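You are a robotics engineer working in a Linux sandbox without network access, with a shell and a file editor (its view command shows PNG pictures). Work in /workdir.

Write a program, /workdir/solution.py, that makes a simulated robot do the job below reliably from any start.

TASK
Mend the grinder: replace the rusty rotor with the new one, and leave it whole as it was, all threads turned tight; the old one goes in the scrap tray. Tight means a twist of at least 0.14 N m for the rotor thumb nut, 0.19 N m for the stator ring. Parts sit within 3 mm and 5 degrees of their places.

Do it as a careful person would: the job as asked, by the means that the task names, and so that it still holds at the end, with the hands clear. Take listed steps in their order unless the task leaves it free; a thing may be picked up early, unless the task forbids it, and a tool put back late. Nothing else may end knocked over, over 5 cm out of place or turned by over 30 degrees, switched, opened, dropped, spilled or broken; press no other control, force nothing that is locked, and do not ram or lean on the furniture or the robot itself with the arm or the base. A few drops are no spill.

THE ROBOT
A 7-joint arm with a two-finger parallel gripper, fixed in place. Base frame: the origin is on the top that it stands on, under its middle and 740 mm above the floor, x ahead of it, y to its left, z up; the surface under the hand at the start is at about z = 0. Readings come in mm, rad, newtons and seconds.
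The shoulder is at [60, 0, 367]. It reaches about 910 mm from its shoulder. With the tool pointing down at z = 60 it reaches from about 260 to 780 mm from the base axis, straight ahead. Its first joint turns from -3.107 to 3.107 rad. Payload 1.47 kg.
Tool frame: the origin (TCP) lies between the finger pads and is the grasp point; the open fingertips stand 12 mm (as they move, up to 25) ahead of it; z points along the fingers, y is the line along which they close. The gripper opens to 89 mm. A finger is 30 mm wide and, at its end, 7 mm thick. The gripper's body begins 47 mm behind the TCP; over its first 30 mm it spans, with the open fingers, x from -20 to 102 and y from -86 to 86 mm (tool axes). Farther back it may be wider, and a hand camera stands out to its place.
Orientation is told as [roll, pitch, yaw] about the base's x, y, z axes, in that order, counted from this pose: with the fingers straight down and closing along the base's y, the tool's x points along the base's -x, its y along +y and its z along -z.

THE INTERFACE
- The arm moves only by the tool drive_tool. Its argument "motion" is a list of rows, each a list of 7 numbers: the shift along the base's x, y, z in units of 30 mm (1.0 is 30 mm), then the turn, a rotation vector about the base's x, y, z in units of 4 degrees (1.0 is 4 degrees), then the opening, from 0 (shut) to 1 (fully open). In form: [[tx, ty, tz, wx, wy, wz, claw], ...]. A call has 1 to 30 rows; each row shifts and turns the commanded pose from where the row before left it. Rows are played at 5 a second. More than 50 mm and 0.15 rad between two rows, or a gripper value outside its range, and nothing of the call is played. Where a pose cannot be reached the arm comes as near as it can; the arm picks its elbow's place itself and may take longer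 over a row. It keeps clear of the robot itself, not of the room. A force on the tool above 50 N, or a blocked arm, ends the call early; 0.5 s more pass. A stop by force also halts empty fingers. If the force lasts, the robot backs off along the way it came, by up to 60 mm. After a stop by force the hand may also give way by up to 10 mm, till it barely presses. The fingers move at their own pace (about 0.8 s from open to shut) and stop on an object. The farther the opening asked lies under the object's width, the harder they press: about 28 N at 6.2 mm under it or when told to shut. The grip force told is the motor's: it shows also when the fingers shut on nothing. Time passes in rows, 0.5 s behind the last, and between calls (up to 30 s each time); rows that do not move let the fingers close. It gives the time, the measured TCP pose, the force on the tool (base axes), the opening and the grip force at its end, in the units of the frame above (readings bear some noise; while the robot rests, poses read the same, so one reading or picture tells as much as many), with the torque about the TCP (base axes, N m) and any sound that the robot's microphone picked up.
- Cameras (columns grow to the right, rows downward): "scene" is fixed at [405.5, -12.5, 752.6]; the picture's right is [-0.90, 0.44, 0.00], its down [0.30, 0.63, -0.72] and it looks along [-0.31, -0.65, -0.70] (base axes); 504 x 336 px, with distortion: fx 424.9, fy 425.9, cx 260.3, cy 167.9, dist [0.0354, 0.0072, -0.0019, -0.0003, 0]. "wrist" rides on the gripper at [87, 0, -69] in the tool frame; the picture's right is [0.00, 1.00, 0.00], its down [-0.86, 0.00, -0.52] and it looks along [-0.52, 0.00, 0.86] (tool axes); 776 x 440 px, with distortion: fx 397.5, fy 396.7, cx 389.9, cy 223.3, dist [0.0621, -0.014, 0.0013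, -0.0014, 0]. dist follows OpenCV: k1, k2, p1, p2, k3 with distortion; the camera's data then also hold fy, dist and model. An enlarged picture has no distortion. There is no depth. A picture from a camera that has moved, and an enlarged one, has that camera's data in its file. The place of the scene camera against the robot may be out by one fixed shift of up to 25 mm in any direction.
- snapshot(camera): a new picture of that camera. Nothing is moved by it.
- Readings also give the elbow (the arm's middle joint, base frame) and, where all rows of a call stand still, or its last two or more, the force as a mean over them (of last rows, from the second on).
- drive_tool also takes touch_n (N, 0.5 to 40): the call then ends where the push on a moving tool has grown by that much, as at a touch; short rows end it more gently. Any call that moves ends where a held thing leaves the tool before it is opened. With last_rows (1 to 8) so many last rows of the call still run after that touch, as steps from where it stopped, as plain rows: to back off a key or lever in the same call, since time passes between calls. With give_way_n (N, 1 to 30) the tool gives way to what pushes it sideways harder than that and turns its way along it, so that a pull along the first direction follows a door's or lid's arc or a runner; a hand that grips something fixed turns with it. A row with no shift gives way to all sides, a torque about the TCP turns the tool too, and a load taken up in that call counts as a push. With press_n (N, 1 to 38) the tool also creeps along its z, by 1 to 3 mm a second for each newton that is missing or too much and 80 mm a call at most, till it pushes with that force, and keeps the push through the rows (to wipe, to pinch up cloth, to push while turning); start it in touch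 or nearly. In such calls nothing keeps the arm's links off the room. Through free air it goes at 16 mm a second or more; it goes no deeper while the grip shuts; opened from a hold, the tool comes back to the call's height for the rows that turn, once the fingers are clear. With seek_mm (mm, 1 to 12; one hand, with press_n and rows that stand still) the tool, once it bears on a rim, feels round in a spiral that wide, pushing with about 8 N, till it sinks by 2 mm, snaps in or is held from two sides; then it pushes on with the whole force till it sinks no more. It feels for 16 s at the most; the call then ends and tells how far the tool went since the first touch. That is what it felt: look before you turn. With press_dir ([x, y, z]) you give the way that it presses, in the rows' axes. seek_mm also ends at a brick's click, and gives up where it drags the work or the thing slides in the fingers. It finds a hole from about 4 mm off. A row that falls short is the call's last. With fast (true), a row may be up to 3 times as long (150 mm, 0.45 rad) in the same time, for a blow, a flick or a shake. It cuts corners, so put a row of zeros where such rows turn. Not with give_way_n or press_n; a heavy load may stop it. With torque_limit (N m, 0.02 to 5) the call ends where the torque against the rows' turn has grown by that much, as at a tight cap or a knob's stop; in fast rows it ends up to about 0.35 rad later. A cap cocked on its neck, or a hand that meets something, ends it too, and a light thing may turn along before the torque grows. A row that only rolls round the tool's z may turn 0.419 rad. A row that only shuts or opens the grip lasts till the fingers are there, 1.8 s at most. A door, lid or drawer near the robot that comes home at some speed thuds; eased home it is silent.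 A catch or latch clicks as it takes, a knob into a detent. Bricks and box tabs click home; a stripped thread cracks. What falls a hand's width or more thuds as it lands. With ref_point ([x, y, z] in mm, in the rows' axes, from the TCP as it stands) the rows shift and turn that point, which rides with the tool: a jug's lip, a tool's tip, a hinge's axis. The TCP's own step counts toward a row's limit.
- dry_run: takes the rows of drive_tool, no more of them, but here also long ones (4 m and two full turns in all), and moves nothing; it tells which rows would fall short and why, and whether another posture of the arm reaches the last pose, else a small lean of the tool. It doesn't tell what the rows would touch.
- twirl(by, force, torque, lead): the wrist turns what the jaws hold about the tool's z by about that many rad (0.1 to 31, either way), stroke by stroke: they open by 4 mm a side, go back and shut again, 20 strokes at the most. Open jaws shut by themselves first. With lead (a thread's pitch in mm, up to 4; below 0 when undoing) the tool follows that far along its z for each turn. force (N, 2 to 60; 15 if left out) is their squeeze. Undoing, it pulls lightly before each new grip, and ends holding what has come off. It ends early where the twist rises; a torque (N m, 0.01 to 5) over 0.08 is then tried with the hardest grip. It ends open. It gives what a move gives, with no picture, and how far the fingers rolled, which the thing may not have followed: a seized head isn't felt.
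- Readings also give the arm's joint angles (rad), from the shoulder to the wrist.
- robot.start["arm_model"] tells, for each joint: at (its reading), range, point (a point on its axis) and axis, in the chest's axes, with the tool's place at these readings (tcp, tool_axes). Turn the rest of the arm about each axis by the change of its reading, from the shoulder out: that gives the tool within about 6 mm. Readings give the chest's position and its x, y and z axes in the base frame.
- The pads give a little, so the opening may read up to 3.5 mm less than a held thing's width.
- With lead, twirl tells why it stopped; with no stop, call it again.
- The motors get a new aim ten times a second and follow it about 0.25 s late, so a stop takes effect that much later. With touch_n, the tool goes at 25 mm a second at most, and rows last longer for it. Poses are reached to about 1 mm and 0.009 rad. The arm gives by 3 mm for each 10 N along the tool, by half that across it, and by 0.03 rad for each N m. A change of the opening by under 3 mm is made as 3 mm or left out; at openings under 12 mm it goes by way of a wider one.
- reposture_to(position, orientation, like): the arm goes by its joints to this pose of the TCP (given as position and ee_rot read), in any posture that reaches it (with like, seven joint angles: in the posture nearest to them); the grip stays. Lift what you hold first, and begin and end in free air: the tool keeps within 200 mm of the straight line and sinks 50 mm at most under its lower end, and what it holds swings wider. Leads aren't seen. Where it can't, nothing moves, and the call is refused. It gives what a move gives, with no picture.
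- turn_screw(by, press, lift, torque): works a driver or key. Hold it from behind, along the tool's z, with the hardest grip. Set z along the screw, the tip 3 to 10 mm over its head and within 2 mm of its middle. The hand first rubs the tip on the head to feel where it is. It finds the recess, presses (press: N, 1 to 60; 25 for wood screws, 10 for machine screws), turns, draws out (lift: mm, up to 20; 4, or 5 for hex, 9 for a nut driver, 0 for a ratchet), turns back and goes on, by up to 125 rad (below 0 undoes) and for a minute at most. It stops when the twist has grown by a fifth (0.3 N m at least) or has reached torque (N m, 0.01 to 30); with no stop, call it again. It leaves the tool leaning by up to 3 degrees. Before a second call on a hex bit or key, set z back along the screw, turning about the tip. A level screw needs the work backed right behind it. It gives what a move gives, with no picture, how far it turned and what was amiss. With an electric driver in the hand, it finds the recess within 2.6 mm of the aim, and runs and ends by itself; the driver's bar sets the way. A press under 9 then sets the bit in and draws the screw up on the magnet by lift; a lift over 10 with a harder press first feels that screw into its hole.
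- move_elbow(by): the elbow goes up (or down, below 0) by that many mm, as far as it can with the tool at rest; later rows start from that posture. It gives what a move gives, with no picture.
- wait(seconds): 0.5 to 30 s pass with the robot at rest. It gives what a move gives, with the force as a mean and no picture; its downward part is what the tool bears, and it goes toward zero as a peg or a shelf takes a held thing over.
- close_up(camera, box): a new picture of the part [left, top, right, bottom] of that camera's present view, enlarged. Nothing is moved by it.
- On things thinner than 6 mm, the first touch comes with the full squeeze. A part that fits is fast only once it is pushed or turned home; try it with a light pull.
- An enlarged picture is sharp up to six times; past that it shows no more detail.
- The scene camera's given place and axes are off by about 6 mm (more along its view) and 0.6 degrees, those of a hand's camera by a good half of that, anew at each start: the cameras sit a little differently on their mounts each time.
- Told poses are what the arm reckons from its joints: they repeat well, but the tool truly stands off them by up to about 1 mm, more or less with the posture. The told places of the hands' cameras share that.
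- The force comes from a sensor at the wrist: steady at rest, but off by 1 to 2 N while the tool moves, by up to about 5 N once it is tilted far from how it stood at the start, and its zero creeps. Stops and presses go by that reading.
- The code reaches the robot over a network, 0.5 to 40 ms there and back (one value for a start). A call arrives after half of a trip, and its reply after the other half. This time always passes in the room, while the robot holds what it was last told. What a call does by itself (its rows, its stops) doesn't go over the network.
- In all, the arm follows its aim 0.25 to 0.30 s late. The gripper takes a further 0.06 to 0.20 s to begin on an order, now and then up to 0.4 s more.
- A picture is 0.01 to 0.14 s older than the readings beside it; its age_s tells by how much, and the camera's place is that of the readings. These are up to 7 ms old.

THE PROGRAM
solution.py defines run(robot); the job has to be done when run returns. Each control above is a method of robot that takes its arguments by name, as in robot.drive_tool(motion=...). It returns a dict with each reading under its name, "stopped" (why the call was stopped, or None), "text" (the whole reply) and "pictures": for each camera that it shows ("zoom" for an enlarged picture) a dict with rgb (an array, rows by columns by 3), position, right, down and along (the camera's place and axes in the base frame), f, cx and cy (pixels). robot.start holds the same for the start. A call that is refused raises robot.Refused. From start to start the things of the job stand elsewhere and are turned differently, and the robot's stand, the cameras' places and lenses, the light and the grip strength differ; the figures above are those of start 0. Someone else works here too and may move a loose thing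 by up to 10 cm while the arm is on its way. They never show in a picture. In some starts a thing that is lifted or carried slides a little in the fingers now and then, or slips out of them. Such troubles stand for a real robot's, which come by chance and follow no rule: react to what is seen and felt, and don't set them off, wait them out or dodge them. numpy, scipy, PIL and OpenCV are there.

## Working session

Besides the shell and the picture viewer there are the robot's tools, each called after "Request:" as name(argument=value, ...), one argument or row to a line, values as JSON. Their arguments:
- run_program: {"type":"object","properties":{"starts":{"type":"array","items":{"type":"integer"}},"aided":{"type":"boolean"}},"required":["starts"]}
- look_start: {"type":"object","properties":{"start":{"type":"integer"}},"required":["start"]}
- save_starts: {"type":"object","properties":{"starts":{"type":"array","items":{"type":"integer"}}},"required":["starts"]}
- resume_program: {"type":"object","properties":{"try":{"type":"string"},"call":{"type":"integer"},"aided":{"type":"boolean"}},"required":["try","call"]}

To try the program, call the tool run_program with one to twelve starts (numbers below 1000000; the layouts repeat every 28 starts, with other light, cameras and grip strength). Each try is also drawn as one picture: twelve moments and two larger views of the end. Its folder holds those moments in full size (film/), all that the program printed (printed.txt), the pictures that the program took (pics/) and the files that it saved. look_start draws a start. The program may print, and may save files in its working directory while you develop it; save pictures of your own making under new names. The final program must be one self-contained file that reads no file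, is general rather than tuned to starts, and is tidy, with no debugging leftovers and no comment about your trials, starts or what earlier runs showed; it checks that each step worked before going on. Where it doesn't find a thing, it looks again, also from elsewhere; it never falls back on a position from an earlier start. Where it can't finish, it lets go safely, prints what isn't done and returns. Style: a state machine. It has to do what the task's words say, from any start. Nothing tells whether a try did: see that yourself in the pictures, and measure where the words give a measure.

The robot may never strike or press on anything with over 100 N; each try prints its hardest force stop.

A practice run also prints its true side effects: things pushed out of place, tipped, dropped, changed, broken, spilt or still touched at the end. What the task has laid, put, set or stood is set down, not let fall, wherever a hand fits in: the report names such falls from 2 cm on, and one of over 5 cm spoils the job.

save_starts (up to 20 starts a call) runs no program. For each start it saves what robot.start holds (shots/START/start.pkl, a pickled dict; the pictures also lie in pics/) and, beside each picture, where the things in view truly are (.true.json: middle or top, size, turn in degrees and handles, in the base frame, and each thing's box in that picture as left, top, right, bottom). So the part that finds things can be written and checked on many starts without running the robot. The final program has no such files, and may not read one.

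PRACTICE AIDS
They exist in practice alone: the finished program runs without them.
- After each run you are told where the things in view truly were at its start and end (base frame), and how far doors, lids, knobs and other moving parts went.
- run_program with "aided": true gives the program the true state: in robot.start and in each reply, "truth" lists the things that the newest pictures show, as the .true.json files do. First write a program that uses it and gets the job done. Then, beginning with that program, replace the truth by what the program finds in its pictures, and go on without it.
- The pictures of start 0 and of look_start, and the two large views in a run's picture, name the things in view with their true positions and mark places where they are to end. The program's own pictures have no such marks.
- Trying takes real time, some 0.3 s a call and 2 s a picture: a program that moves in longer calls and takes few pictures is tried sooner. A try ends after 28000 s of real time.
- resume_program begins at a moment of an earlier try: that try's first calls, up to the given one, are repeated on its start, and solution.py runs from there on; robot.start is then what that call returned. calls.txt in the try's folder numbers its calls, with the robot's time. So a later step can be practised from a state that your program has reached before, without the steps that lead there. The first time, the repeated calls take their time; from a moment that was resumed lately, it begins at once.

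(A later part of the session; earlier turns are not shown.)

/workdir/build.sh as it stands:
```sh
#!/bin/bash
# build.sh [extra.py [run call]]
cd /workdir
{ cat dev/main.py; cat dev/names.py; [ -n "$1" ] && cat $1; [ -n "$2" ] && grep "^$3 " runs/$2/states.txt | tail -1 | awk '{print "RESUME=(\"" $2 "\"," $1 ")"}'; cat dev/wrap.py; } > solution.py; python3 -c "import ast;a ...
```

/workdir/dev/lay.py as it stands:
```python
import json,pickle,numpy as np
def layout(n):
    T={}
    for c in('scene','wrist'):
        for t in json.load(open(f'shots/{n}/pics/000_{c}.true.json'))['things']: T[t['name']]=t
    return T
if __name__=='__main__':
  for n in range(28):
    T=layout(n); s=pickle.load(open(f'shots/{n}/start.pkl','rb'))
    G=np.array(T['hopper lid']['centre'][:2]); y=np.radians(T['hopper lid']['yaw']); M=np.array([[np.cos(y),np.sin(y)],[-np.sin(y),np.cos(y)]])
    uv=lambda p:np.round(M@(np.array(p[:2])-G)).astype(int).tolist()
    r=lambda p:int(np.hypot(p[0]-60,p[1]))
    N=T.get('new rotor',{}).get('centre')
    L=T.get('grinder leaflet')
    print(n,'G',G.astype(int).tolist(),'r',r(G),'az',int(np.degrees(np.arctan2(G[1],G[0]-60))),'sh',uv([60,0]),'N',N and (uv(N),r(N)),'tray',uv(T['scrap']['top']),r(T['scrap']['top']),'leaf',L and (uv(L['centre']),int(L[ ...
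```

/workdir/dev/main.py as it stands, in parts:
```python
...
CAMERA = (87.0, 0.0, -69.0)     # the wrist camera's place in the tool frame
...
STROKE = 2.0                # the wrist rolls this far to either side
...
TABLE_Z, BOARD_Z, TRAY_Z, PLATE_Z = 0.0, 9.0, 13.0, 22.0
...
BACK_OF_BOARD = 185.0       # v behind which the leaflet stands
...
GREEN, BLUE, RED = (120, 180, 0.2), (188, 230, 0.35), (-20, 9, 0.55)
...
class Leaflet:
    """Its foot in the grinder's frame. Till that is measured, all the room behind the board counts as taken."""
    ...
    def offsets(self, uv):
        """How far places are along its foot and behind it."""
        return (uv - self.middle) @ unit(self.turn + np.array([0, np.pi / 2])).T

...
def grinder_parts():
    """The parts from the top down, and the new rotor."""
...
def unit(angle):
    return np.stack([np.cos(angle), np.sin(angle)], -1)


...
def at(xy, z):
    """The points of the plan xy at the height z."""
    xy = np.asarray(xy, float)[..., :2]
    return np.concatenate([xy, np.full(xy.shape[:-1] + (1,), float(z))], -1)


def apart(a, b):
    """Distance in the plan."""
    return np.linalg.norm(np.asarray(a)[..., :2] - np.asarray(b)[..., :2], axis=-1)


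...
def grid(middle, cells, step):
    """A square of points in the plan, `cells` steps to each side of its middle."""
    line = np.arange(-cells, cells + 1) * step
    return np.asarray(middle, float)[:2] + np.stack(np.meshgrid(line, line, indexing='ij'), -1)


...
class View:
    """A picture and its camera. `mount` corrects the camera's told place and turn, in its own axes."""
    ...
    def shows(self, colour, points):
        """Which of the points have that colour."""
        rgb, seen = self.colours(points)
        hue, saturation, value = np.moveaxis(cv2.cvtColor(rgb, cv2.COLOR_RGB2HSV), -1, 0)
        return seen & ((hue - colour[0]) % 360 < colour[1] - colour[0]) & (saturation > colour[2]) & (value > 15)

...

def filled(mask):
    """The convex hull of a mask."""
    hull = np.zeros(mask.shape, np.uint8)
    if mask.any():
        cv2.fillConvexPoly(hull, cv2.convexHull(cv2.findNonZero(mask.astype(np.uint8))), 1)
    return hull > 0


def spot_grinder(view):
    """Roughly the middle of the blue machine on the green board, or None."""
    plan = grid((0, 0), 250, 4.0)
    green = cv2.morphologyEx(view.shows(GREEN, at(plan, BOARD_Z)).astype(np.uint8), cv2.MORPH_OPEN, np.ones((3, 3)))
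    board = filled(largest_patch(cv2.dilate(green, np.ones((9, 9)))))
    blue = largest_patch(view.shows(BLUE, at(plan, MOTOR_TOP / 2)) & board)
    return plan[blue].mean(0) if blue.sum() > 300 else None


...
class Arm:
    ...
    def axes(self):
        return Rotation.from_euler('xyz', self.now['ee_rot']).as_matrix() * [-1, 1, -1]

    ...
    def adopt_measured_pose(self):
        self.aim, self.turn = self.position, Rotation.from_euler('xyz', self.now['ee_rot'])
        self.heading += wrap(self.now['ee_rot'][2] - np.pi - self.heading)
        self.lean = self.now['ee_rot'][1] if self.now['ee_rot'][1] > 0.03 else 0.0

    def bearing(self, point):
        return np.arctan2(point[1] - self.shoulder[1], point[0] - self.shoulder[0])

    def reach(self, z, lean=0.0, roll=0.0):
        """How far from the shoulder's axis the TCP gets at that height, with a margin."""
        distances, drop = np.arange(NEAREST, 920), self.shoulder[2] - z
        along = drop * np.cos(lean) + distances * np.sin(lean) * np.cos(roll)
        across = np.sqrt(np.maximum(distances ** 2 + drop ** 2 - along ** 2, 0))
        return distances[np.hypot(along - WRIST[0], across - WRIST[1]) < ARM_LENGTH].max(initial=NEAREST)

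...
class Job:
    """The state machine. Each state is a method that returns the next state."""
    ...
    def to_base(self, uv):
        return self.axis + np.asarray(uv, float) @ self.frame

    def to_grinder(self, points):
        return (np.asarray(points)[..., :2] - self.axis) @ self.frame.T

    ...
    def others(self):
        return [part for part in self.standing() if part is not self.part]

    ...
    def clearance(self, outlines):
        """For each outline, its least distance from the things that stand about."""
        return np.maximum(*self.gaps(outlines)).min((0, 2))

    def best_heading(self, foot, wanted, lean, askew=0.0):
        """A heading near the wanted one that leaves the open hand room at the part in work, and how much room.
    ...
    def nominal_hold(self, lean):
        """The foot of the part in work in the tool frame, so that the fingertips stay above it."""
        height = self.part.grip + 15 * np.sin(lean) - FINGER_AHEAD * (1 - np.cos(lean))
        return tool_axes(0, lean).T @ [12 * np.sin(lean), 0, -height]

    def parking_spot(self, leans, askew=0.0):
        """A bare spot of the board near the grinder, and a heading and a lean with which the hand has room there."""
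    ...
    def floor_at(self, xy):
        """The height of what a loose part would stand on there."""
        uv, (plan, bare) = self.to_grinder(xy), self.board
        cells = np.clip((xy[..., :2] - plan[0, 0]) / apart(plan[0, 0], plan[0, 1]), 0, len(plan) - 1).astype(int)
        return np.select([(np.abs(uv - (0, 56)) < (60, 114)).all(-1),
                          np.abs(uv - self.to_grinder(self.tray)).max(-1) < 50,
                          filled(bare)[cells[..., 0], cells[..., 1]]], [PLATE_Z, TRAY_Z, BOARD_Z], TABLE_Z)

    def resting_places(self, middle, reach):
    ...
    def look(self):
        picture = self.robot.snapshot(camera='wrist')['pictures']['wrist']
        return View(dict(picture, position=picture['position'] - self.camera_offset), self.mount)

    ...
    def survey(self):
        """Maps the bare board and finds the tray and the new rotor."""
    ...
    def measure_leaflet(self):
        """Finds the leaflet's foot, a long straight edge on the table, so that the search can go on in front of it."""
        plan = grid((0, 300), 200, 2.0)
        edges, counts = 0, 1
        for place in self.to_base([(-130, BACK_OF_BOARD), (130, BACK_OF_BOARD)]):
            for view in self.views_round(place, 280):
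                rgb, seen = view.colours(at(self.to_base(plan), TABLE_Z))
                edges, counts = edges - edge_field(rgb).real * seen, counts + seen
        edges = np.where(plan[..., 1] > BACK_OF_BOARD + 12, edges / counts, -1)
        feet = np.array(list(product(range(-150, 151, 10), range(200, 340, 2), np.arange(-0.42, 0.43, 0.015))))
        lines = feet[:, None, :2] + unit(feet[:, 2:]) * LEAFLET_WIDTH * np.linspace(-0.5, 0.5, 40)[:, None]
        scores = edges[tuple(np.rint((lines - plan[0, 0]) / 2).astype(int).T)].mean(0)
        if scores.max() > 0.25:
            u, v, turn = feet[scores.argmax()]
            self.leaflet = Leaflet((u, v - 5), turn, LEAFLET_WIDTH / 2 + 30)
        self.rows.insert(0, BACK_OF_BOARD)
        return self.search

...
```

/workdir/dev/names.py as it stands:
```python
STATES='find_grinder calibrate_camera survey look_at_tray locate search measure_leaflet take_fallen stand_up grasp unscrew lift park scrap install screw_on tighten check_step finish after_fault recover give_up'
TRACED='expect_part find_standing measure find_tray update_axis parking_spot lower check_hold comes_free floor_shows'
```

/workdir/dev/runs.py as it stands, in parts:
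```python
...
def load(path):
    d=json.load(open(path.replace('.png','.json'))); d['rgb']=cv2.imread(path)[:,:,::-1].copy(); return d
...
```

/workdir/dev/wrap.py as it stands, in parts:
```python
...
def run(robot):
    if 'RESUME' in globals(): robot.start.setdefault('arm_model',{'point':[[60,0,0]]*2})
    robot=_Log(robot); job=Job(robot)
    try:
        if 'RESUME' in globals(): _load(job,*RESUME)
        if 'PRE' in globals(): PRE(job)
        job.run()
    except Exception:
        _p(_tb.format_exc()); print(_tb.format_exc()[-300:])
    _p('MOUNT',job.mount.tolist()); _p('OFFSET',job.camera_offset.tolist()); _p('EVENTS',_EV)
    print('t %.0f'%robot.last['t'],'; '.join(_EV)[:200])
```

```bash
cd /workdir && cat > dev/t_leaf2.py <<'E'
import sys,glob,json,time,pickle,zlib,base64; sys.path.insert(0,'dev')
from main import *; from runs import *
def job_of(run):
    d=pickle.loads(zlib.decompress(base64.b64decode(open(run+'/states.txt').read().split()[-1])))
    job=Job.__new__(Job); job.parts=job.lid,job.hopper,job.ring,job.nut,job.old_rotor,job.new_rotor=grinder_parts()
    for p,(f,t) in zip(job.parts,d.pop('parts')): p.foot,p.turned=f,t
    job.steps=[(job.parts[k],g) for k,g in d.pop('steps')]
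    m,b=d.pop('board'); job.board=grid(m,110,4.0),np.unpackbits(b)[:221*221].reshape(221,221)>0
    d.pop('arm'); job.__dict__.update(d); job.leaflet=Leaflet(); job.rows=[]
    return job
ims=[]
for run in sys.argv[1:]:
    job=job_of(run); vs=[]
    for f in sorted(glob.glob(run+'/pics/*_wrist.png'))[-6:]:
        p=load(f); p['position']=np.array(p['position'])-job.camera_offset; vs.append(View(p,job.mount))
    it=iter([vs[:3],vs[3:]]); job.views_round=lambda *a:next(it)
    true=np.array([float(x) for l in open(run+'/log.txt') if l.startswith('LEAF') for x in l.split()[1:]])
    loc={}
    def prof(fr,ev,arg):
        if ev=='return' and fr.f_code.co_name=='measure_leaflet': loc.update(fr.f_locals)
    t=time.time(); sys.setprofile(prof); job.measure_leaflet(); sys.setprofile(None)
    sc,feet=loc['scores'],loc['feet']; far=np.abs(feet[:,1]-true[1]-(feet[:,0]-true[0])*true[2])>15
    print(run,true.round(2),job.leaflet.offsets(true[:2]).round(),round(job.leaflet.turn-true[2],2),'best %.2f rival %.2f'%(sc.max(),sc[far].max()),feet[far][sc[far].argmax()].round(2),'%.1fs'%(time.time()-t))
    ims.append(np.uint8(255*np.clip(loc['edges'],0,1)).T[130:300][::-1])
while len(ims)%3: ims.append(ims[0]*0)
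cv2.imwrite('/tmp/leaf.png',np.vstack([np.hstack(ims[i:i+3]) for i in range(0,len(ims),3)]))
E
python3 dev/t_leaf2.py runs/052_*
```

```text
runs/052_start0 [-8.7370e+01  3.1322e+02  3.0000e-01] [3. 1.] -0.01 best 0.57 rival 0.30 [-1.5e+02  2.0e+02  2.0e-02] 0.6s
runs/052_start1 [5.7080e+01 2.2932e+02 1.0000e-01] [-3.  3.] 0.0 best 0.64 rival 0.45 [150. 200.   0.] 0.3s
runs/052_start12 [-6.4870e+01  2.7532e+02  7.0000e-02] [5. 2.] 0.01 best 0.68 rival 0.55 [150. 200.   0.] 0.3s
runs/052_start16 [-2.7630e+01  2.6522e+02  1.4000e-01] [-7.  3.] 0.01 best 0.68 rival 0.44 [110. 200.   0.] 0.3s
runs/052_start17 [1.0662e+02 2.2791e+02 2.0000e-02] [7. 3.] -0.0 best 0.61 rival 0.45 [-150.  200.    0.] 0.3s
runs/052_start19 [-9.0270e+01  2.4894e+02  2.3000e-01] [-10.   4.] -0.0 best 0.50 rival 0.32 [ 1.5e+02  2.0e+02 -1.0e-02] 0.4s
runs/052_start22 [3.0670e+01 2.5726e+02 1.2000e-01] [1. 2.] -0.0 best 0.68 rival 0.36 [-100.  200.    0.] 0.3s
runs/052_start23 [ 37.76 301.68   0.37] [-112.  107.] -0.37 best 0.48 rival 0.48 [150. 200.   0.] 0.3s
runs/052_start24 [3.420e+00 2.146e+02 2.000e-02] [-7.  4.] -0.0 best 0.63 rival 0.30 [6.00e+01 2.32e+02 1.10e-01] 0.3s
runs/052_start4 [3.7170e+01 2.6166e+02 1.7000e-01] [-2.  5.] -0.01 best 0.65 rival 0.30 [-150.  200.    0.] 0.4s
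runs/052_start5 [-5.5270e+01  2.6128e+02 -2.4000e-01] [-7.  5.] 0.0 best 0.64 rival 0.34 [130. 200.   0.] 0.4s
runs/052_start8 [ 35.11 278.73  -0.3 ] [4. 3.] 0.01 best 0.58 rival 0.32 [-1.5e+02  2.0e+02  2.0e-02] 0.3s
```

View /tmp/leaf.png

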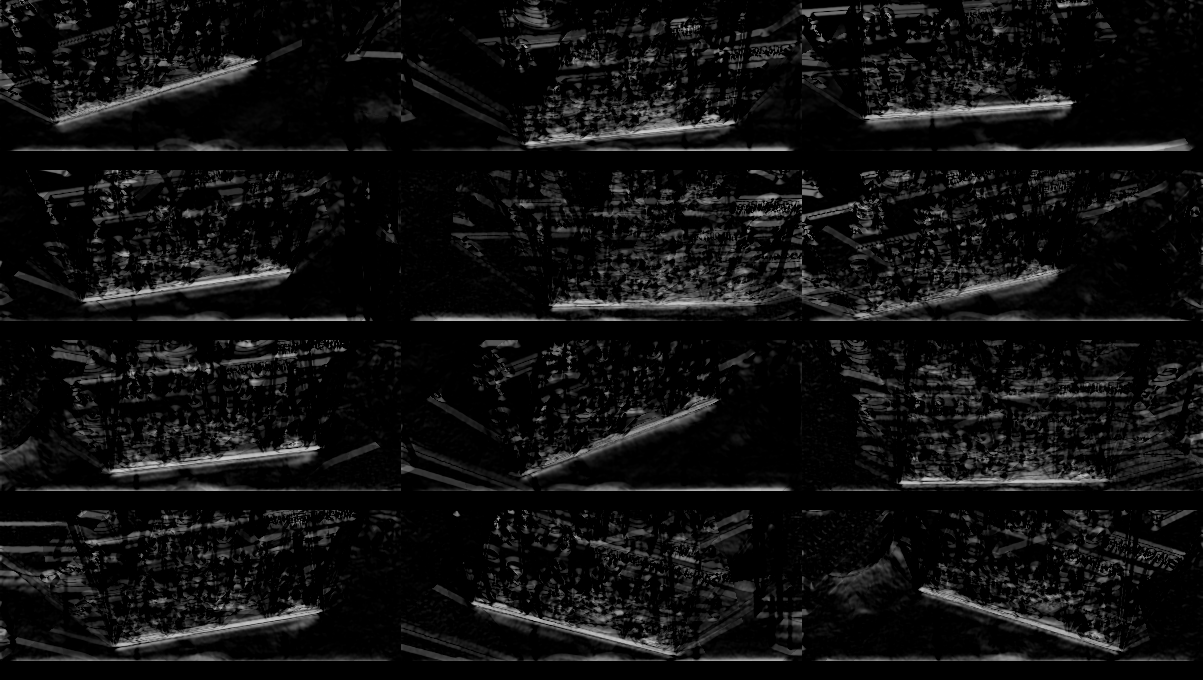

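```bash
cd /workdir && python3 - <<'E'
s=open('dev/main.py').read()
def rep(a,b,n=1):
    global s
    assert s.count(a)==n,(a,s.count(a))
    s=s.replace(a,b)
rep('''        edges = np.where(plan[..., 1] > BACK_OF_BOARD + 12, edges / counts, -1)
''','''        edges *= (self.floor_at(self.to_base(plan - (0, 20))) == TABLE_Z) / counts     # not the board's own edge
''')
rep("range(200, 340, 2), np.arange(-0.42","range(210, 340, 2), np.arange(-0.42")
rep("if scores.max() > 0.25:","if scores.max() > 0.35:")
open('dev/main.py','w').write(s)
E
sed -i 's/^ims=\[\]/ims=[]; np.set_printoptions(suppress=True)/' dev/t_leaf2.py; python3 dev/t_leaf2.py runs/052_*
```

```text
runs/052_start0 [-87.37 313.22   0.3 ] [3. 1.] -0.01 best 0.57 rival 0.25 [-150.    310.      0.21] 0.5s
runs/052_start1 [ 57.08 229.32   0.1 ] [-3.  3.] 0.0 best 0.64 rival 0.33 [ 30.   242.     0.02] 0.3s
runs/052_start12 [-64.87 275.32   0.07] [5. 2.] 0.01 best 0.68 rival 0.31 [-130.    286.     -0.01] 0.3s
runs/052_start16 [-27.63 265.22   0.14] [-7.  3.] 0.01 best 0.68 rival 0.28 [-30.   280.     0.08] 0.3s
runs/052_start17 [106.62 227.91   0.02] [107.  18.] -0.02 best 0.15 rival 0.15 [120.   326.     0.03] 0.3s
runs/052_start19 [-90.27 248.94   0.23] [-10.   4.] -0.0 best 0.50 rival 0.29 [-140.    254.      0.12] 0.3s
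runs/052_start22 [ 30.67 257.26   0.12] [1. 2.] -0.0 best 0.68 rival 0.30 [ 10.   270.     0.03] 0.4s
runs/052_start23 [ 37.76 301.68   0.37] [10.  4.] -0.01 best 0.48 rival 0.21 [-100.    236.      0.42] 0.3s
runs/052_start24 [  3.42 214.6    0.02] [3. 5.] -0.02 best 0.13 rival 0.13 [-50.   338.     0.42] 0.3s
runs/052_start4 [ 37.17 261.66   0.17] [37. 52.] -0.17 best 0.12 rival 0.12 [-150.    330.     -0.24] 0.3s
runs/052_start5 [-55.27 261.28  -0.24] [-7.  5.] 0.0 best 0.64 rival 0.29 [150.   228.    -0.13] 0.3s
runs/052_start8 [ 35.11 278.73  -0.3 ] [4. 3.] 0.01 best 0.58 rival 0.27 [ 90.   278.    -0.21] 0.4s
```

```bash
cd /workdir && cat > dev/t_board.py <<'E'
import sys,glob,pickle,zlib,base64; sys.path.insert(0,'dev')
from main import *
ims=[]
for run in sys.argv[1:]:
    d=pickle.loads(zlib.decompress(base64.b64decode(open(run+'/states.txt').read().split()[-1])))
    m,b=d['board']; bare=np.unpackbits(b)[:221*221].reshape(221,221)>0
    uv=grid((0,100),110,4.0); xy=d['axis']+uv@d['frame']; c=np.clip(np.rint((xy-m)/4+110),0,220).astype(int)
    im=np.dstack([filled(bare)*120,bare*255,bare*0]).astype(np.uint8)[c[...,0],c[...,1]].transpose(1,0,2)[::-1].copy()
    cv2.putText(im,run[-7:],(3,12),0,0.4,(255,255,255)); ims.append(np.pad(im,((0,2),(0,2),(0,0)),constant_values=90))
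while len(ims)%6: ims.append(ims[0]*0)
cv2.imwrite('/tmp/board.png',np.vstack([np.hstack(ims[i:i+6]) for i in range(0,len(ims),6)]))
E
python3 dev/t_board.py runs/052_* runs/048_*
```

```text
Traceback (most recent call last):
  File "/workdir/dev/t_board.py", line 5, in <module>
    d=pickle.loads(zlib.decompress(base64.b64decode(open(run+'/states.txt').read().split()[-1])))
                                                    ~~~~^^^^^^^^^^^^^^^^^^^
FileNotFoundError: [Errno 2] No such file or directory: 'runs/048_start109/states.txt'
```

View /tmp/board.png

```text
The path /tmp/board.png does not exist. Please provide a valid path.
```

```bash
cd /workdir && L=$(ls runs/*/states.txt | xargs -n1 dirname | awk -F_start '{a[$2%28]=$0} END{for(k in a) print a[k]}' | sort -t t -k3 -n); echo $L | wc -w; python3 dev/t_board.py $L
```

```text
20
```

View /tmp/board.png

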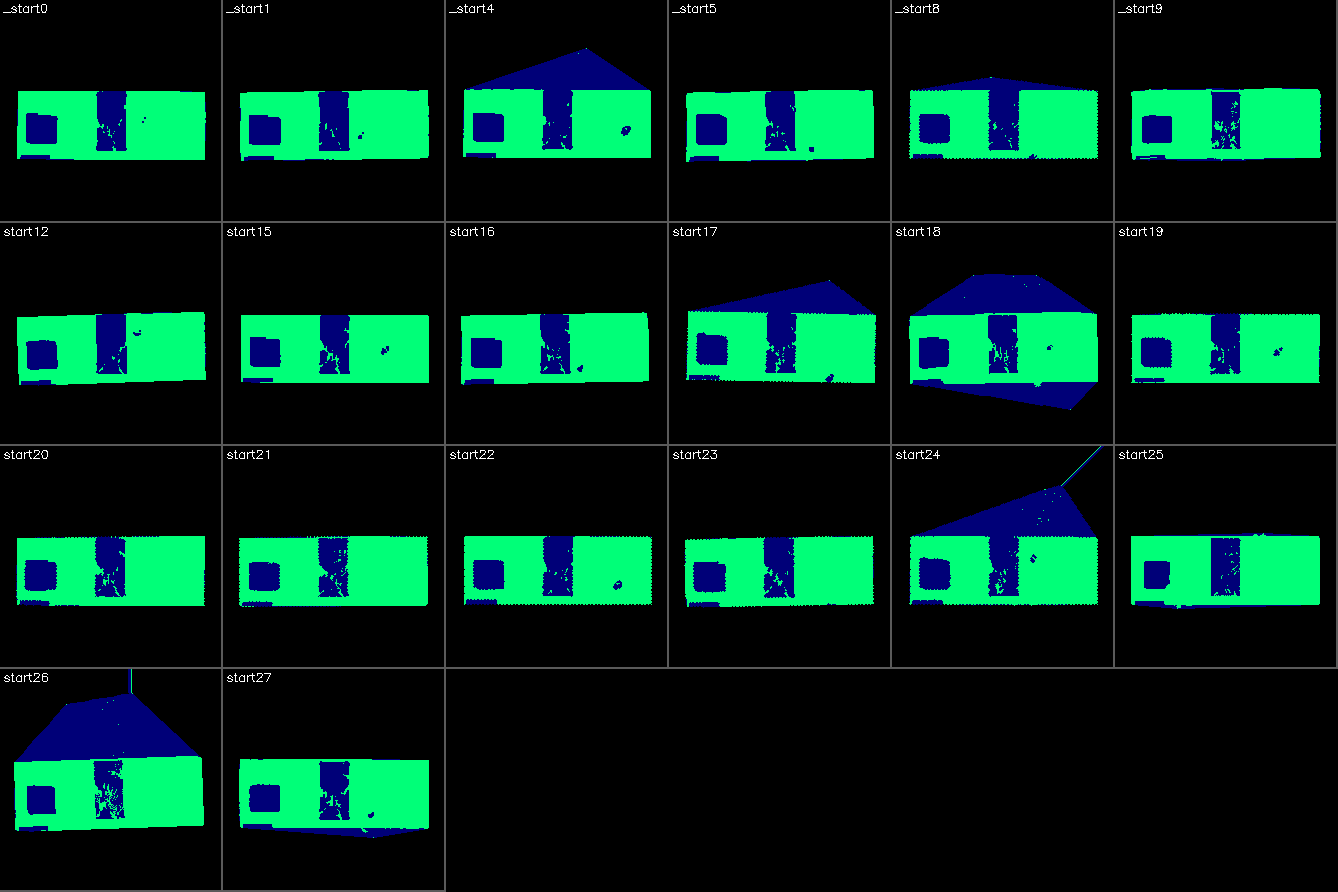

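```bash
cd /workdir && python3 - <<'E'
s=open('dev/main.py').read()
def rep(a,b,n=1):
    global s
    assert s.count(a)==n,(a,s.count(a))
    s=s.replace(a,b)
rep('''def filled(mask):''','''def without_specks(mask, size):
    return cv2.morphologyEx(mask.astype(np.uint8), cv2.MORPH_OPEN, np.ones((size, size)))


def filled(mask):''')
rep('''    green = cv2.morphologyEx(view.shows(GREEN, at(plan, BOARD_Z)).astype(np.uint8), cv2.MORPH_OPEN, np.ones((3, 3)))
''','''    green = without_specks(view.shows(GREEN, at(plan, BOARD_Z)), 3)
''')
rep('''        return np.select([(np.abs(uv - (0, 56)) < (60, 114)).all(-1),
                          np.abs(uv - self.to_grinder(self.tray)).max(-1) < 50,
                          filled(bare)[cells[..., 0], cells[..., 1]]], [PLATE_Z, TRAY_Z, BOARD_Z], TABLE_Z)
''','''        on_plate = (np.abs(uv - (0, 56)) < (60, 114)).all(-1)
        in_tray = np.abs(uv - self.to_grinder(self.tray)).max(-1) < 50
        on_board = filled(without_specks(bare, 9))[cells[..., 0], cells[..., 1]]
        return np.select([on_plate, in_tray, on_board], [PLATE_Z, TRAY_Z, BOARD_Z], TABLE_Z)
''')
open('dev/main.py','w').write(s)
E
python3 dev/t_leaf2.py runs/052_*; sed -i 's/filled(bare)\*120/filled(without_specks(bare,9))*120/' dev/t_board.py; L=$(ls runs/*/states.txt | xargs -n1 dirname | awk -F_start '{a[$2%28]=$0} END{for(k in a) print a[k]}' | sort -t t -k3 -n);  python3 dev/t_board.py $L; cat ev.sh brief.sh
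```

```text
runs/052_start0 [-87.37 313.22   0.3 ] [3. 1.] -0.01 best 0.57 rival 0.25 [-150.    310.      0.21] 0.5s
runs/052_start1 [ 57.08 229.32   0.1 ] [-3.  3.] 0.0 best 0.64 rival 0.33 [ 30.   242.     0.02] 0.3s
runs/052_start12 [-64.87 275.32   0.07] [5. 2.] 0.01 best 0.68 rival 0.31 [-130.    286.     -0.01] 0.3s
runs/052_start16 [-27.63 265.22   0.14] [-7.  3.] 0.01 best 0.68 rival 0.28 [-30.   280.     0.08] 0.3s
runs/052_start17 [106.62 227.91   0.02] [7. 3.] -0.0 best 0.61 rival 0.36 [140.   244.     0.09] 0.3s
runs/052_start19 [-90.27 248.94   0.23] [-10.   4.] -0.0 best 0.50 rival 0.29 [-140.    254.      0.12] 0.4s
runs/052_start22 [ 30.67 257.26   0.12] [1. 2.] -0.0 best 0.68 rival 0.30 [ 10.   270.     0.03] 0.3s
runs/052_start23 [ 37.76 301.68   0.37] [10.  4.] -0.01 best 0.48 rival 0.21 [-100.    236.      0.42] 0.4s
runs/052_start24 [  3.42 214.6    0.02] [-7.  4.] -0.0 best 0.63 rival 0.30 [ 60.   232.     0.11] 0.3s
runs/052_start4 [ 37.17 261.66   0.17] [-2.  5.] -0.01 best 0.65 rival 0.28 [-150.    244.      0.06] 0.3s
runs/052_start5 [-55.27 261.28  -0.24] [-7.  5.] 0.0 best 0.64 rival 0.29 [150.   228.    -0.13] 0.4s
runs/052_start8 [ 35.11 278.73  -0.3 ] [4. 3.] 0.01 best 0.58 rival 0.27 [ 90.   278.    -0.21] 0.3s
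#!/bin/bash
# ev.sh run from to
awk -v a=$2 -v b=$3 '/^#[0-9]+ /{n=substr($1,2)+0} n>=a&&n<=b' runs/$1/log.txt | sed -E 's/ j \[[^]]*\]//; s/\] \[[-0-9.]+, [-0-9.]+, ([-0-9.]+)\] F/] \1 F/' | cut -c1-${4:-170}
#!/bin/bash
# brief.sh run from to
awk -v a=$2 -v b=$3 '/^#[0-9]+ /{n=substr($1,2)+0; c=$0} /^ +~/{l=$0; sub(/ yaw.*/,"",l); sub(/^ +/,"",l)} n>=a&&n<=b{ if(/^DROP/||/^== take_f/||/parking_spot/) print n, substr($0,1,105); if(/^== after_f/&&!/drop$/){split(c,q,"]"); print n, substr($0,16,85), "@", substr(q[1],index(q[1],"[")) "]", l} }' runs/$1/log.txt
```

View /tmp/board.png

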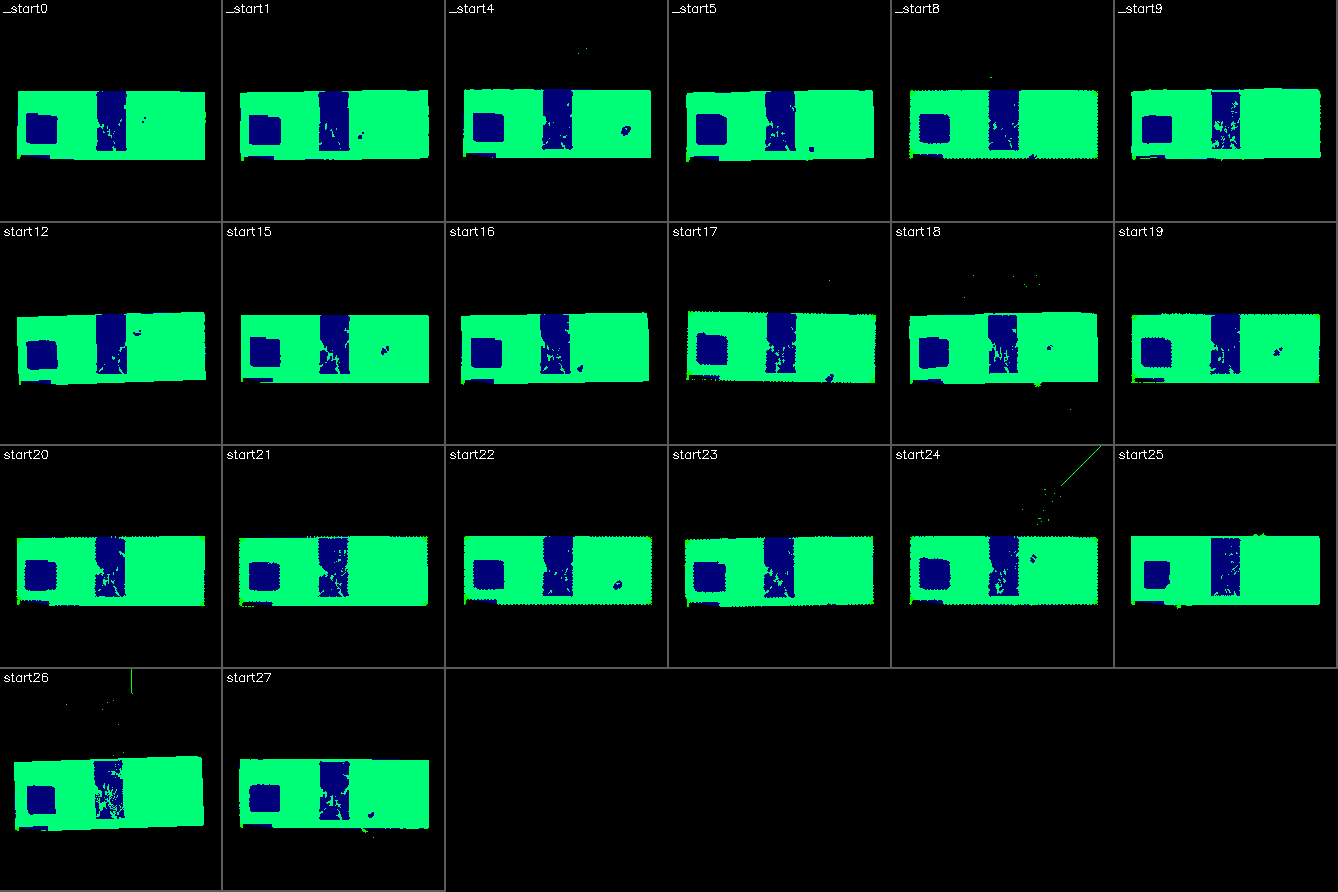

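```bash
cd /workdir && sed -i 's/without_specks(bare, 9)/without_specks(bare, 7)/' dev/main.py && cat > dev/x_236.py <<'E'

# practice experiment: go on from the fall of the rusty rotor, with what the program knew then
def PRE(job):
    arm=job.arm; arm.adopt_measured_pose(); arm.opening=arm.now['grip_width']; job.robot.n=174
    job.mount=np.array([0.317,3.783,-6.808,0.01883,-0.00048,0.00803])
    v=job.look(); job.camera_offset=at(View(v.picture).eye-arm.position-arm.axes@CAMERA,0)
    job.axis=np.array([579.32,424.03])-job.camera_offset[:2]; job.frame=unit(np.radians(88)+np.array([0,np.pi/2]))
    for p,f in zip(job.parts,[(637,273,9),(445,241,9),(540,272,9),(461,112,9),(572,370,100),(484,527,9)]): p.foot=np.array(f,float)
    job.steps=job.steps[4:]; job.tray=np.array([555.,155.]); job.views=[job.look()]
    def go():
        job.survey(); return job.search
    job.find_grinder=go
RESUME0=1
E
./build.sh dev/x_236.py; sed -i "s/if 'RESUME' in globals(): robot.start/if 'RESUME' in globals() or 'RESUME0' in globals(): robot.start/" dev/wrap.py; ./build.sh dev/x_236.py
```

```text
(no output)
```

Request:
resume_program(
  try="050_start236",
  call=174,
  aided=true,
)

```text
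start 236: the program ran to its end; ended at 709 s after 199 calls; force stops 0; side effects: none; picture: runs/053_start236/film.png
truly, at the start (base frame, mm): new rotor middle [484.0, 527.0, 21.0], turned 109.0 degrees; grinder hopper middle [580.0, 425.0, 134.0], turned 90.0 degrees; hopper lid middle [580.0, 425.0, 165.0], turned 90.0 degrees; stator ring middle [580.0, 425.0, 89.0], turned 90.0 degrees; scrap top [555.0, 155.0, 13.0], turned 90.0 degrees; grinder leaflet middle [205.0, 367.0, 133.0], turned 92.0 degrees; colloid grinder middle [523.0, 418.0, 56.0], turned 90.0 degrees
truly, at the end (base frame, mm): new rotor middle [484.0, 527.0, 21.0], turned 109.0 degrees; grinder hopper middle [445.0, 241.0, 34.0], turned 77.0 degrees; hopper lid middle [637.0, 274.0, 22.0], turned 88.0 degrees; rotor thumb nut middle [461.0, 112.0, 16.0], turned -122.0 degrees; stator ring middle [540.0, 272.0, 39.0], turned 177.0 degrees; rusty rotor middle [377.0, 405.0, 19.0], turned 1.0 degrees; scrap top [555.0, 155.0, 13.0], turned 90.0 degrees; grinder leaflet middle [205.0, 367.0, 133.0], turned 92.0 degrees; colloid grinder middle [523.0, 418.0, 56.0], turned 90.0 degrees; grinder kit board middle [535.0, 425.0, 5.0], turned 90.0 degrees; scrap tray middle [555.0, 155.0, 22.0], turned 90.0 degrees
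Not finished: there is no room on the board. Still to do: rusty rotor to the tray; new rotor to the grinder; thumb nut to the grinder; stator ring to the grinder; hopper to the grinder; hopper lid to the grinder.
t 709 rusty rotor#340:the fingers met something on their way round ; rusty rotor#369:there is no room on the board
```

```bash
cd /workdir && ./ev.sh 053_start236 174 400 190 | grep -v "settle\|snapshot\|^#[0-9]* dr\|^#[0-9]* mo\|find_standing" | tail -40; ./ev.sh 053_start236 335 341 200;  ./ev.sh 053_start236 362 380 200
```

```text
   . best_pose rusty rotor 128708 (0.37, [575.21, 481.08, 43.73, 0.01, 0.97, -0.25]) 4.9s
   . best_pose rusty rotor 60444 (0.34, [603.91, 434.58, 67.8, 1.0, 0.07, 0.0]) 4.9s
   . best_pose rusty rotor 142462 (0.38, [664.35, 73.3, 17.03, -0.96, 0.02, -0.28]) 7.5s
   . best_pose rusty rotor 0 (0.00, None) 0.2s
   . best_pose rusty rotor 164634 (0.37, [680.79, 652.47, 27.9, -0.94, 0.0, -0.33]) 3.1s
   . best_pose rusty rotor 0 (0.00, None) 0.2s
   . best_pose rusty rotor 141174 (0.39, [762.54, 234.38, 14.6, 1.0, -0.04, 0.04]) 5.9s
   . best_pose rusty rotor 53544 (0.38, [542.54, 410.78, 111.0, -0.45, -0.85, 0.27]) 3.9s
   . best_pose rusty rotor 155618 (0.40, [539.22, 477.67, 42.9, 0.0, -0.99, 0.15]) 4.5s
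   . best_pose rusty rotor 53820 (0.45, [597.32, 414.77, 107.33, -0.52, 0.69, -0.51]) 4.1s
   . best_pose rusty rotor 156308 (0.44, [599.75, 190.89, 22.8, -1.0, 0.02, 0.08]) 6.6s
   . best_pose rusty rotor 0 (0.00, None) 0.2s
   . best_pose rusty rotor 166198 (0.48, [760.1, 751.16, 14.33, -0.96, 0.0, -0.29]) 3.9s
   . best_pose rusty rotor 0 (0.00, None) 0.2s
   . best_pose rusty rotor 2255 (0.00, [745.1, 734.16, 15.1, -0.77, 0.6, -0.22]) 1.1s
== measure_leaflet [rusty rotor]
== search [rusty rotor]
   . best_pose rusty rotor 115000 (0.40, [618.5, 376.0, 35.9, 0.94, 0.34, 0.02]) 6.1s
   . best_pose rusty rotor 62376 (0.35, [564.4, 435.0, 116.13, 0.89, -0.13, -0.43]) 4.7s
   . best_pose rusty rotor 102304 (0.70, [377.22, 404.58, 15.13, -0.07, 0.95, -0.3]) 4.6s
   . best_pose rusty rotor 1380 (0.33, [552.72, 401.58, 113.4, 0.09, 0.99, -0.1]) 0.9s
   . best_pose rusty rotor 2255 (0.79, [376.72, 404.18, 16.03, -0.08, 0.95, -0.29]) 1.0s
== take_fallen [rusty rotor] [376.72, 404.18, 16.03, -0.08, 0.95, -0.29]
== after_fault [rusty rotor] the fingers met something on their way round the rusty rotor
== recover [rusty rotor]
      ~ hopper lid [637.0, 274.0, 22.0] tilt 0 yaw 88.0 rel [253.0, -130.3, -11.1]
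== search [rusty rotor]
   . best_pose rusty rotor 106306 (0.73, [376.8, 404.44, 15.73, -0.07, 0.95, -0.31]) 4.9s
   . best_pose rusty rotor 13524 (0.31, [557.5, 398.14, 127.9, 0.89, 0.42, 0.17]) 1.6s
   . best_pose rusty rotor 2255 (0.79, [376.8, 404.44, 16.54, -0.07, 0.96, -0.29]) 1.0s
== take_fallen [rusty rotor] [376.8, 404.44, 16.54, -0.07, 0.96, -0.29]
      ~ rusty rotor [377.0, 404.0, 20.0] tilt 90 yaw 1.0 rel [-7.6, -0.4, -13.8]
      ~ rusty rotor [376.0, 404.0, 28.0] tilt 90 yaw 1.0 rel [-8.3, -0.7, -14.0]
== stand_up [rusty rotor]
== give_up [rusty rotor] there is no room on the board
      ~ rusty rotor [377.0, 405.0, 20.0] tilt 90 yaw 1.0 rel [-7.5, 0.2, -14.1]
      ~ rusty rotor [377.0, 405.0, 19.0] tilt 90 yaw 1.0 rel [-7.6, 0.2, -15.1]
MOUNT [0.317, 3.783, -6.808, 0.01883, -0.00048, 0.00803]
OFFSET [-1.4234189330339007, -0.5377301484069434, 0.0]
EVENTS ['rusty rotor#340:the fingers met something on their way round ', 'rusty rotor#369:there is no room on the board']
#335 dr2 t639 [343.4, 429.5, 229.8] -0.546 F [0.47, 0.1, 0.19] Tz 0.02 w 59.5 0 
   . settle 1 [-0.01, -0.0, -0.2]
#336 snapshot wrist 
   . best_pose rusty rotor 2255 (0.79, [376.72, 404.18, 16.03, -0.08, 0.95, -0.29]) 1.0s
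== take_fallen [rusty rotor] [376.72, 404.18, 16.03, -0.08, 0.95, -0.29]
#337 dr5 t642 [383.7, 403.8, 229.8] 0.027 F [0.6, 0.1, 0.0] Tz 0.01 w 40.8 0 
#338 dr4 t643 [383.8, 403.8, 148.4] 0.023 F [0.4, -0.1, -0.2] Tz 0.02 w 40.8 0 
   . settle 1 [0.09, -0.48, 0.4]
#339 dr2 t644 [383.7, 404.6, 80.5] 0.024 F [0.4, 0.0, 0.2] Tz 0.01 w 40.8 0 
#340 dr10 t647 [384.1, 404.0, 33.1] 0.023 F [0.1, -1.1, 0.8] Tz 0.0 w 40.3 0 stopped in row 10: touch
== after_fault [rusty rotor] the fingers met something on their way round the rusty rotor
== recover [rusty rotor]
#341 dr1 t647 [384.0, 404.3, 33.1] 0.023 F [0.47, -0.86, 0.51] Tz 0.0 w 40.8 0 
      ~ hopper lid [637.0, 274.0, 22.0] tilt 0 yaw 88.0 rel [253.0, -130.3, -11.1]
#362 dr5 t693 [384.6, 404.3, 230.9] 0.023 F [0.4, 0.1, -0.2] Tz 0.01 w 40.8 0 
#363 dr4 t695 [383.8, 405.0, 149.1] 0.021 F [0.1, 0.2, -0.1] Tz 0.01 w 40.8 0 
#364 dr2 t696 [383.6, 404.1, 148.2] 0.021 F [0.2, 0.0, 0.1] Tz 0.01 w 40.8 0 
   . settle 2 [-0.2, -0.45, 0.2]
#365 dr2 t697 [383.8, 404.0, 80.6] 0.021 F [-0.1, 0.1, -0.1] Tz 0.02 w 40.8 0 
#366 dr10 t700 [384.6, 404.8, 33.0] 0.021 F [-0.2, -0.8, 0.7] Tz 0.02 w 40.8 0 stopped in row 10: touch
#367 dr1 t700 [384.6, 404.7, 33.6] 0.021 F [0.2, -0.1, -0.4] Tz 0.01 w 40.8 0 
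#368 dr1 t702 [384.6, 404.4, 33.8] 0.021 F [0.15, -0.31, 0.11] Tz 0.0 w 24.0 28 
      ~ rusty rotor [377.0, 404.0, 20.0] tilt 90 yaw 1.0 rel [-7.6, -0.4, -13.8]
#369 dr2 t702 [384.3, 404.7, 42.0] 0.021 F [0.3, 0.1, -2.3] Tz 0.01 w 24.0 28 
      ~ rusty rotor [376.0, 404.0, 28.0] tilt 90 yaw 1.0 rel [-8.3, -0.7, -14.0]
== stand_up [rusty rotor]
== give_up [rusty rotor] there is no room on the board
#370 dr6 t704 [384.5, 404.8, 34.1] 0.021 F [0.3, -0.1, -2.1] Tz 0.02 w 24.0 28 stopped in row 5: touch
      ~ rusty rotor [377.0, 405.0, 20.0] tilt 90 yaw 1.0 rel [-7.5, 0.2, -14.1]
#371 dr1 t706 [384.6, 404.8, 34.1] 0.021 F [0.51, -0.29, -0.65] Tz 0.02 w 43.7 0 
      ~ rusty rotor [377.0, 405.0, 19.0] tilt 90 yaw 1.0 rel [-7.6, 0.2, -15.1]
#372 dr3 t707 [384.7, 404.6, 79.0] 0.021 F [0.5, 0.0, 0.1] Tz 0.01 w 43.7 0 
#373 dr7 t709 [384.0, 404.4, 330.0] 0.021 F [0.2, 0.4, 0.2] Tz 0.02 w 43.9 0 
MOUNT [0.317, 3.783, -6.808, 0.01883, -0.00048, 0.00803]
OFFSET [-1.4234189330339007, -0.5377301484069434, 0.0]
EVENTS ['rusty rotor#340:the fingers met something on their way round ', 'rusty rotor#369:there is no room on the board']
```

```bash
cd /workdir && cat > dev/t_room.py <<'E'
import sys,json,pickle,time,copy; sys.path.insert(0,'dev')
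from main import *
from lay import layout
from multiprocessing import Pool
class R: pass
def make(n):
    T=layout(n); r=R(); r.start=pickle.load(open(f'shots/{n}/start.pkl','rb')); job=Job(r)
    job.axis=np.array(T['hopper lid']['centre'][:2]); job.frame=unit(np.radians(T['hopper lid']['yaw'])+np.array([0,np.pi/2]))
    job.tray=np.array(T['scrap']['top'][:2]); plan=grid(job.axis,110,4.0); uv=job.to_grinder(plan)
    bare=(np.abs(uv-(0,45))<(380,140)).all(-1)&~(np.abs(uv-(0,56))<(60,114)).all(-1)&~(np.abs(uv-(-268,25))<62).all(-1)&~(np.abs(uv-(-315,-88))<(58,12)).all(-1)
    job.board=plan,bare
    for p in job.parts[:-1]: p.foot=at(job.axis,p.seat)
    job.new_rotor.foot=at(T['new rotor']['centre'],9)
    return job
def one(n):
    job=make(n); arm=job.arm; out=[]; spots=[]
    while job.steps:
        part,goal=job.steps[0]
        job.hold=job.nominal_hold(0); job.width=part.width; res=''
        for leans,askew in ((np.minimum(1.57,[1.3 if part.radius>25 else 1.2,1.05]),0),([0.0],np.pi/2),([0.0],-np.pi/2),([0.0],np.pi),([0.0],0)):
            arm.heading=arm.bearing(job.axis); job.spots=[]
            try:
                f,h,l=job.parking_spot(leans,askew); room=job.best_heading(f,h,l,askew)[1]; res+='.' if room>10 else 'o'
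            except Stuck: res+='X'
        out.append(res); job.spots=[]
        if goal=='board':
            arm.heading=arm.bearing(job.axis)+(STROKE if part.pitch else 0); part.foot=job.parking_spot([0.0])[0]; spots.append(job.to_grinder(part.foot).round().astype(int).tolist())
        elif goal=='tray': part.foot=at(job.tray,13)
        else: part.foot=at(job.axis,part.seat)
        job.hold=None; job.steps.pop(0)
    return n,' '.join(out),spots
if __name__=='__main__':
    t=time.time()
    with Pool(4) as p:
        for r in p.map(one,[int(a) for a in sys.argv[1:]] or range(28)): print('%2d'%r[0],r[1],r[2])
    print(time.time()-t)
E
nproc; OMP_NUM_THREADS=1 python3 dev/t_room.py
```

```text
2
Still running in the background as job /tmp/bash_jobs.1000/88537aa86bc9 (pid 11546).
```

```bash
cat /tmp/bash_jobs.1000/88537aa86bc9/stdout /tmp/bash_jobs.1000/88537aa86bc9/stderr
```

```text
2
 0 ..... ..... ..... o.... o.... o.... o.... ..... ..... ..... [[-120, 72], [184, -40], [104, -40], [-136, -40]]
 1 ..... ..... ..... ..... X.... o.... ..... ..... ..... ..... [[-120, 72], [168, 120], [200, -40], [280, 24]]
 2 ..... ..... o.... ..... o.... o.... ..... o.... ..... ..... [[-120, 72], [184, -40], [-152, -56], [104, -24]]
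 3 ..... ..... ..... ..... ..... ..... ..... ..... ..... ..... [[-120, 72], [152, -40], [136, 88], [312, -40]]
 4 ..... ..... ..... ..... ..... ..... ..... ..... ..... ..... [[152, 72], [136, -56], [-152, -56], [-152, 88]]
 5 ..... ..... ..... ..... o.... ..... ..... ..... ..... ..... [[-120, 72], [-104, -56], [120, 56], [216, 8]]
 6 ..... ..... ..... ..... X.... ..... ..... ..... ..... ..... [[-120, 72], [200, 56], [120, 120], [120, -24]]
 7 ..... ..... ..... o.... o.... o.... o.... ..... ..... ..... [[-120, 72], [-104, -56], [120, -40], [120, 120]]
 8 ..... ..... ..... ..... ..... ..... ..... ..... ..... ..... [[136, 34], [-158, -57], [226, -34], [-147, 68]]
 9 o.... ..... o.... ..... o.o.. o.... ..... o.... ..... o.... [[120, -8], [-184, 136], [-152, -56], [216, 88]]
10 ..... ..... o.... ..... o.... o.... ..... o.... ..... ..... [[-120, 72], [168, -40], [120, 104], [-152, -24]]
11 ..... o.... o.... ..... o.... ..... ..... ..... ..... ..... [[-120, 72], [-104, -56], [136, 24], [136, 136]]
12 o.... ..... ..o.. ..... X.... X.... ..... ..... ..... o.... [[-200, 136], [-168, -56], [-152, 40], [-344, -56]]
13 ..... ..... ..... ..... o.... o.... ..... ..... ..... ..... [[-120, 72], [-104, -56], [136, 72], [120, -40]]
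14 ..... ..... o.... ..... o.... o.... ..... o.... ..... ..... [[-120, 72], [152, -40], [-152, -56], [248, 24]]
15 ..... ..... ..... o.... o.... o.... o.... ..... ..... ..... [[-120, 72], [-104, -56], [120, -40], [120, 104]]
16 o.... o.... ..... ..... o.... ..... ..... ..... ..... ..... [[-120, 72], [-120, -56], [120, 72], [216, 24]]
17 ..... ..... ..... ..... ..... ..... ..... ..... ..... ..... [[147, 23], [-147, 91], [113, 124], [-158, -34]]
18 ..... ..... ..... o.... o.... o.... o.... ..... ..... ..... [[-120, 72], [-104, -56], [120, -40], [120, 120]]
19 ..... ..... o.... ..... o.... o.... ..... o.... ..... ..... [[-124, 91], [147, -45], [113, 79], [-147, -45]]
20 ..... ..... ..... ..... o.... o.... ..... ..... ..... ..... [[-124, 91], [170, -45], [136, 102], [283, -45]]
21 ..... ..... ..... ..... ..... ..... ..... ..... ..... ..... [[113, -11], [-158, 124], [-158, -57], [204, 34]]
22 ..... ..... ..... ..... ..... ..... ..... ..... ..... ..... [[124, 68], [124, -45], [-136, 11], [238, 91]]
23 ..... ..... ..... ..... ..... ..... ..... ..... ..... ..... [[-124, 91], [181, 11], [124, 113], [102, -45]]
24 ..... ..... ..... ..... ..... ..... ..... ..... ..... ..... [[136, -34], [-147, 91], [-158, -34], [215, 45]]
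25 ..... ..... ..... ..... o.... ..... ..... ..... ..... ..... [[-152, -56], [-152, 120], [104, -24], [120, 120]]
26 ..... o.... o.... ..... o.... o.... ..... ..... ..... ..... [[-120, 72], [-120, -56], [120, 40], [136, -40]]
27 ..... ..... o.... ..... o.... ..... ..... ..... ..... ..... [[-120, 72], [-104, -56], [120, 72], [232, 24]]
1101.0575177669525
```

```bash
cd /workdir && cat > dev/t_room2.py <<'E'
import sys,time; sys.path.insert(0,'dev')
from t_room import *
CASES={'1':(1,[[-120,72],[168,120],[200,-40],[280,24]]),'6':(6,[[-120,72],[200,56],[120,120],[120,-24]]),'12':(12,[[-200,136],[-168,-56],[-152,40],[-344,-56]]),'236':(12,[[-152,-57],[-184,135],[-153,40],[-313,119]])}
ims=[]
for name,(n,spots) in CASES.items():
    job=make(n); arm=job.arm
    for p,s in zip(job.parts,spots): p.foot=at(job.to_base(s),9)
    job.steps=job.steps[4:]
    print(name,'reach',arm.reach(220),arm.reach(150),arm.reach(60),'side',[arm.reach(60,l,r) for l in (1.2,1.05) for r in (1.0,1.5,2.0)])
    for k in range(2):
        part=job.part; job.hold=job.nominal_hold(0); job.width=part.width
        im=np.zeros((150,400,3),np.uint8)
        for u in range(-352,353,16):
            for v in range(-64,161,16):
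                f=at(job.to_base((u,v)),9); d=apart(f,arm.shoulder)
                if d>760 or d<400 or job.clearance(at(f,20)[None,None])[0]<25: continue
                room=max(job.best_heading(f,0,l)[1] for l in (1.2,1.05)); r2=job.best_heading(f,0,0.0,np.pi/2)[1]
                cv2.circle(im,(200+u//2,110-v//2),3,(255*int(r2>5),255*int(room>5),90+100*int(d>arm.reach(220)-10)),-1)
        for p in job.others(): u,v=job.to_grinder(p.foot); cv2.circle(im,(int(200+u/2),int(110-v/2)),int(p.radius/2),(255,255,255),1)
        cv2.putText(im,name+' '+part.name,(3,12),0,0.4,(255,255,255)); ims.append(im)
        part.foot=at(job.tray,13); job.steps.pop(0)
cv2.imwrite('/tmp/room.png',cv2.resize(np.vstack([np.hstack(ims[i:i+2]) for i in range(0,len(ims),2)]),None,fx=1.5,fy=1.5))
E
time OMP_NUM_THREADS=1 python3 dev/t_room2.py
```

```text
1 reach 705.0 712.0 710.0 side [np.float64(769.0), np.float64(654.0), np.float64(538.0), np.float64(773.0), np.float64(669.0), np.float64(563.0)]
6 reach 705.0 712.0 710.0 side [np.float64(769.0), np.float64(654.0), np.float64(538.0), np.float64(773.0), np.float64(669.0), np.float64(563.0)]
12 reach 705.0 712.0 710.0 side [np.float64(769.0), np.float64(654.0), np.float64(538.0), np.float64(773.0), np.float64(669.0), np.float64(562.0)]
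236 reach 705.0 712.0 710.0 side [np.float64(769.0), np.float64(654.0), np.float64(538.0), np.float64(773.0), np.float64(669.0), np.float64(562.0)]
real	1m10.989s
user	1m3.103s
sys	0m7.844s
```

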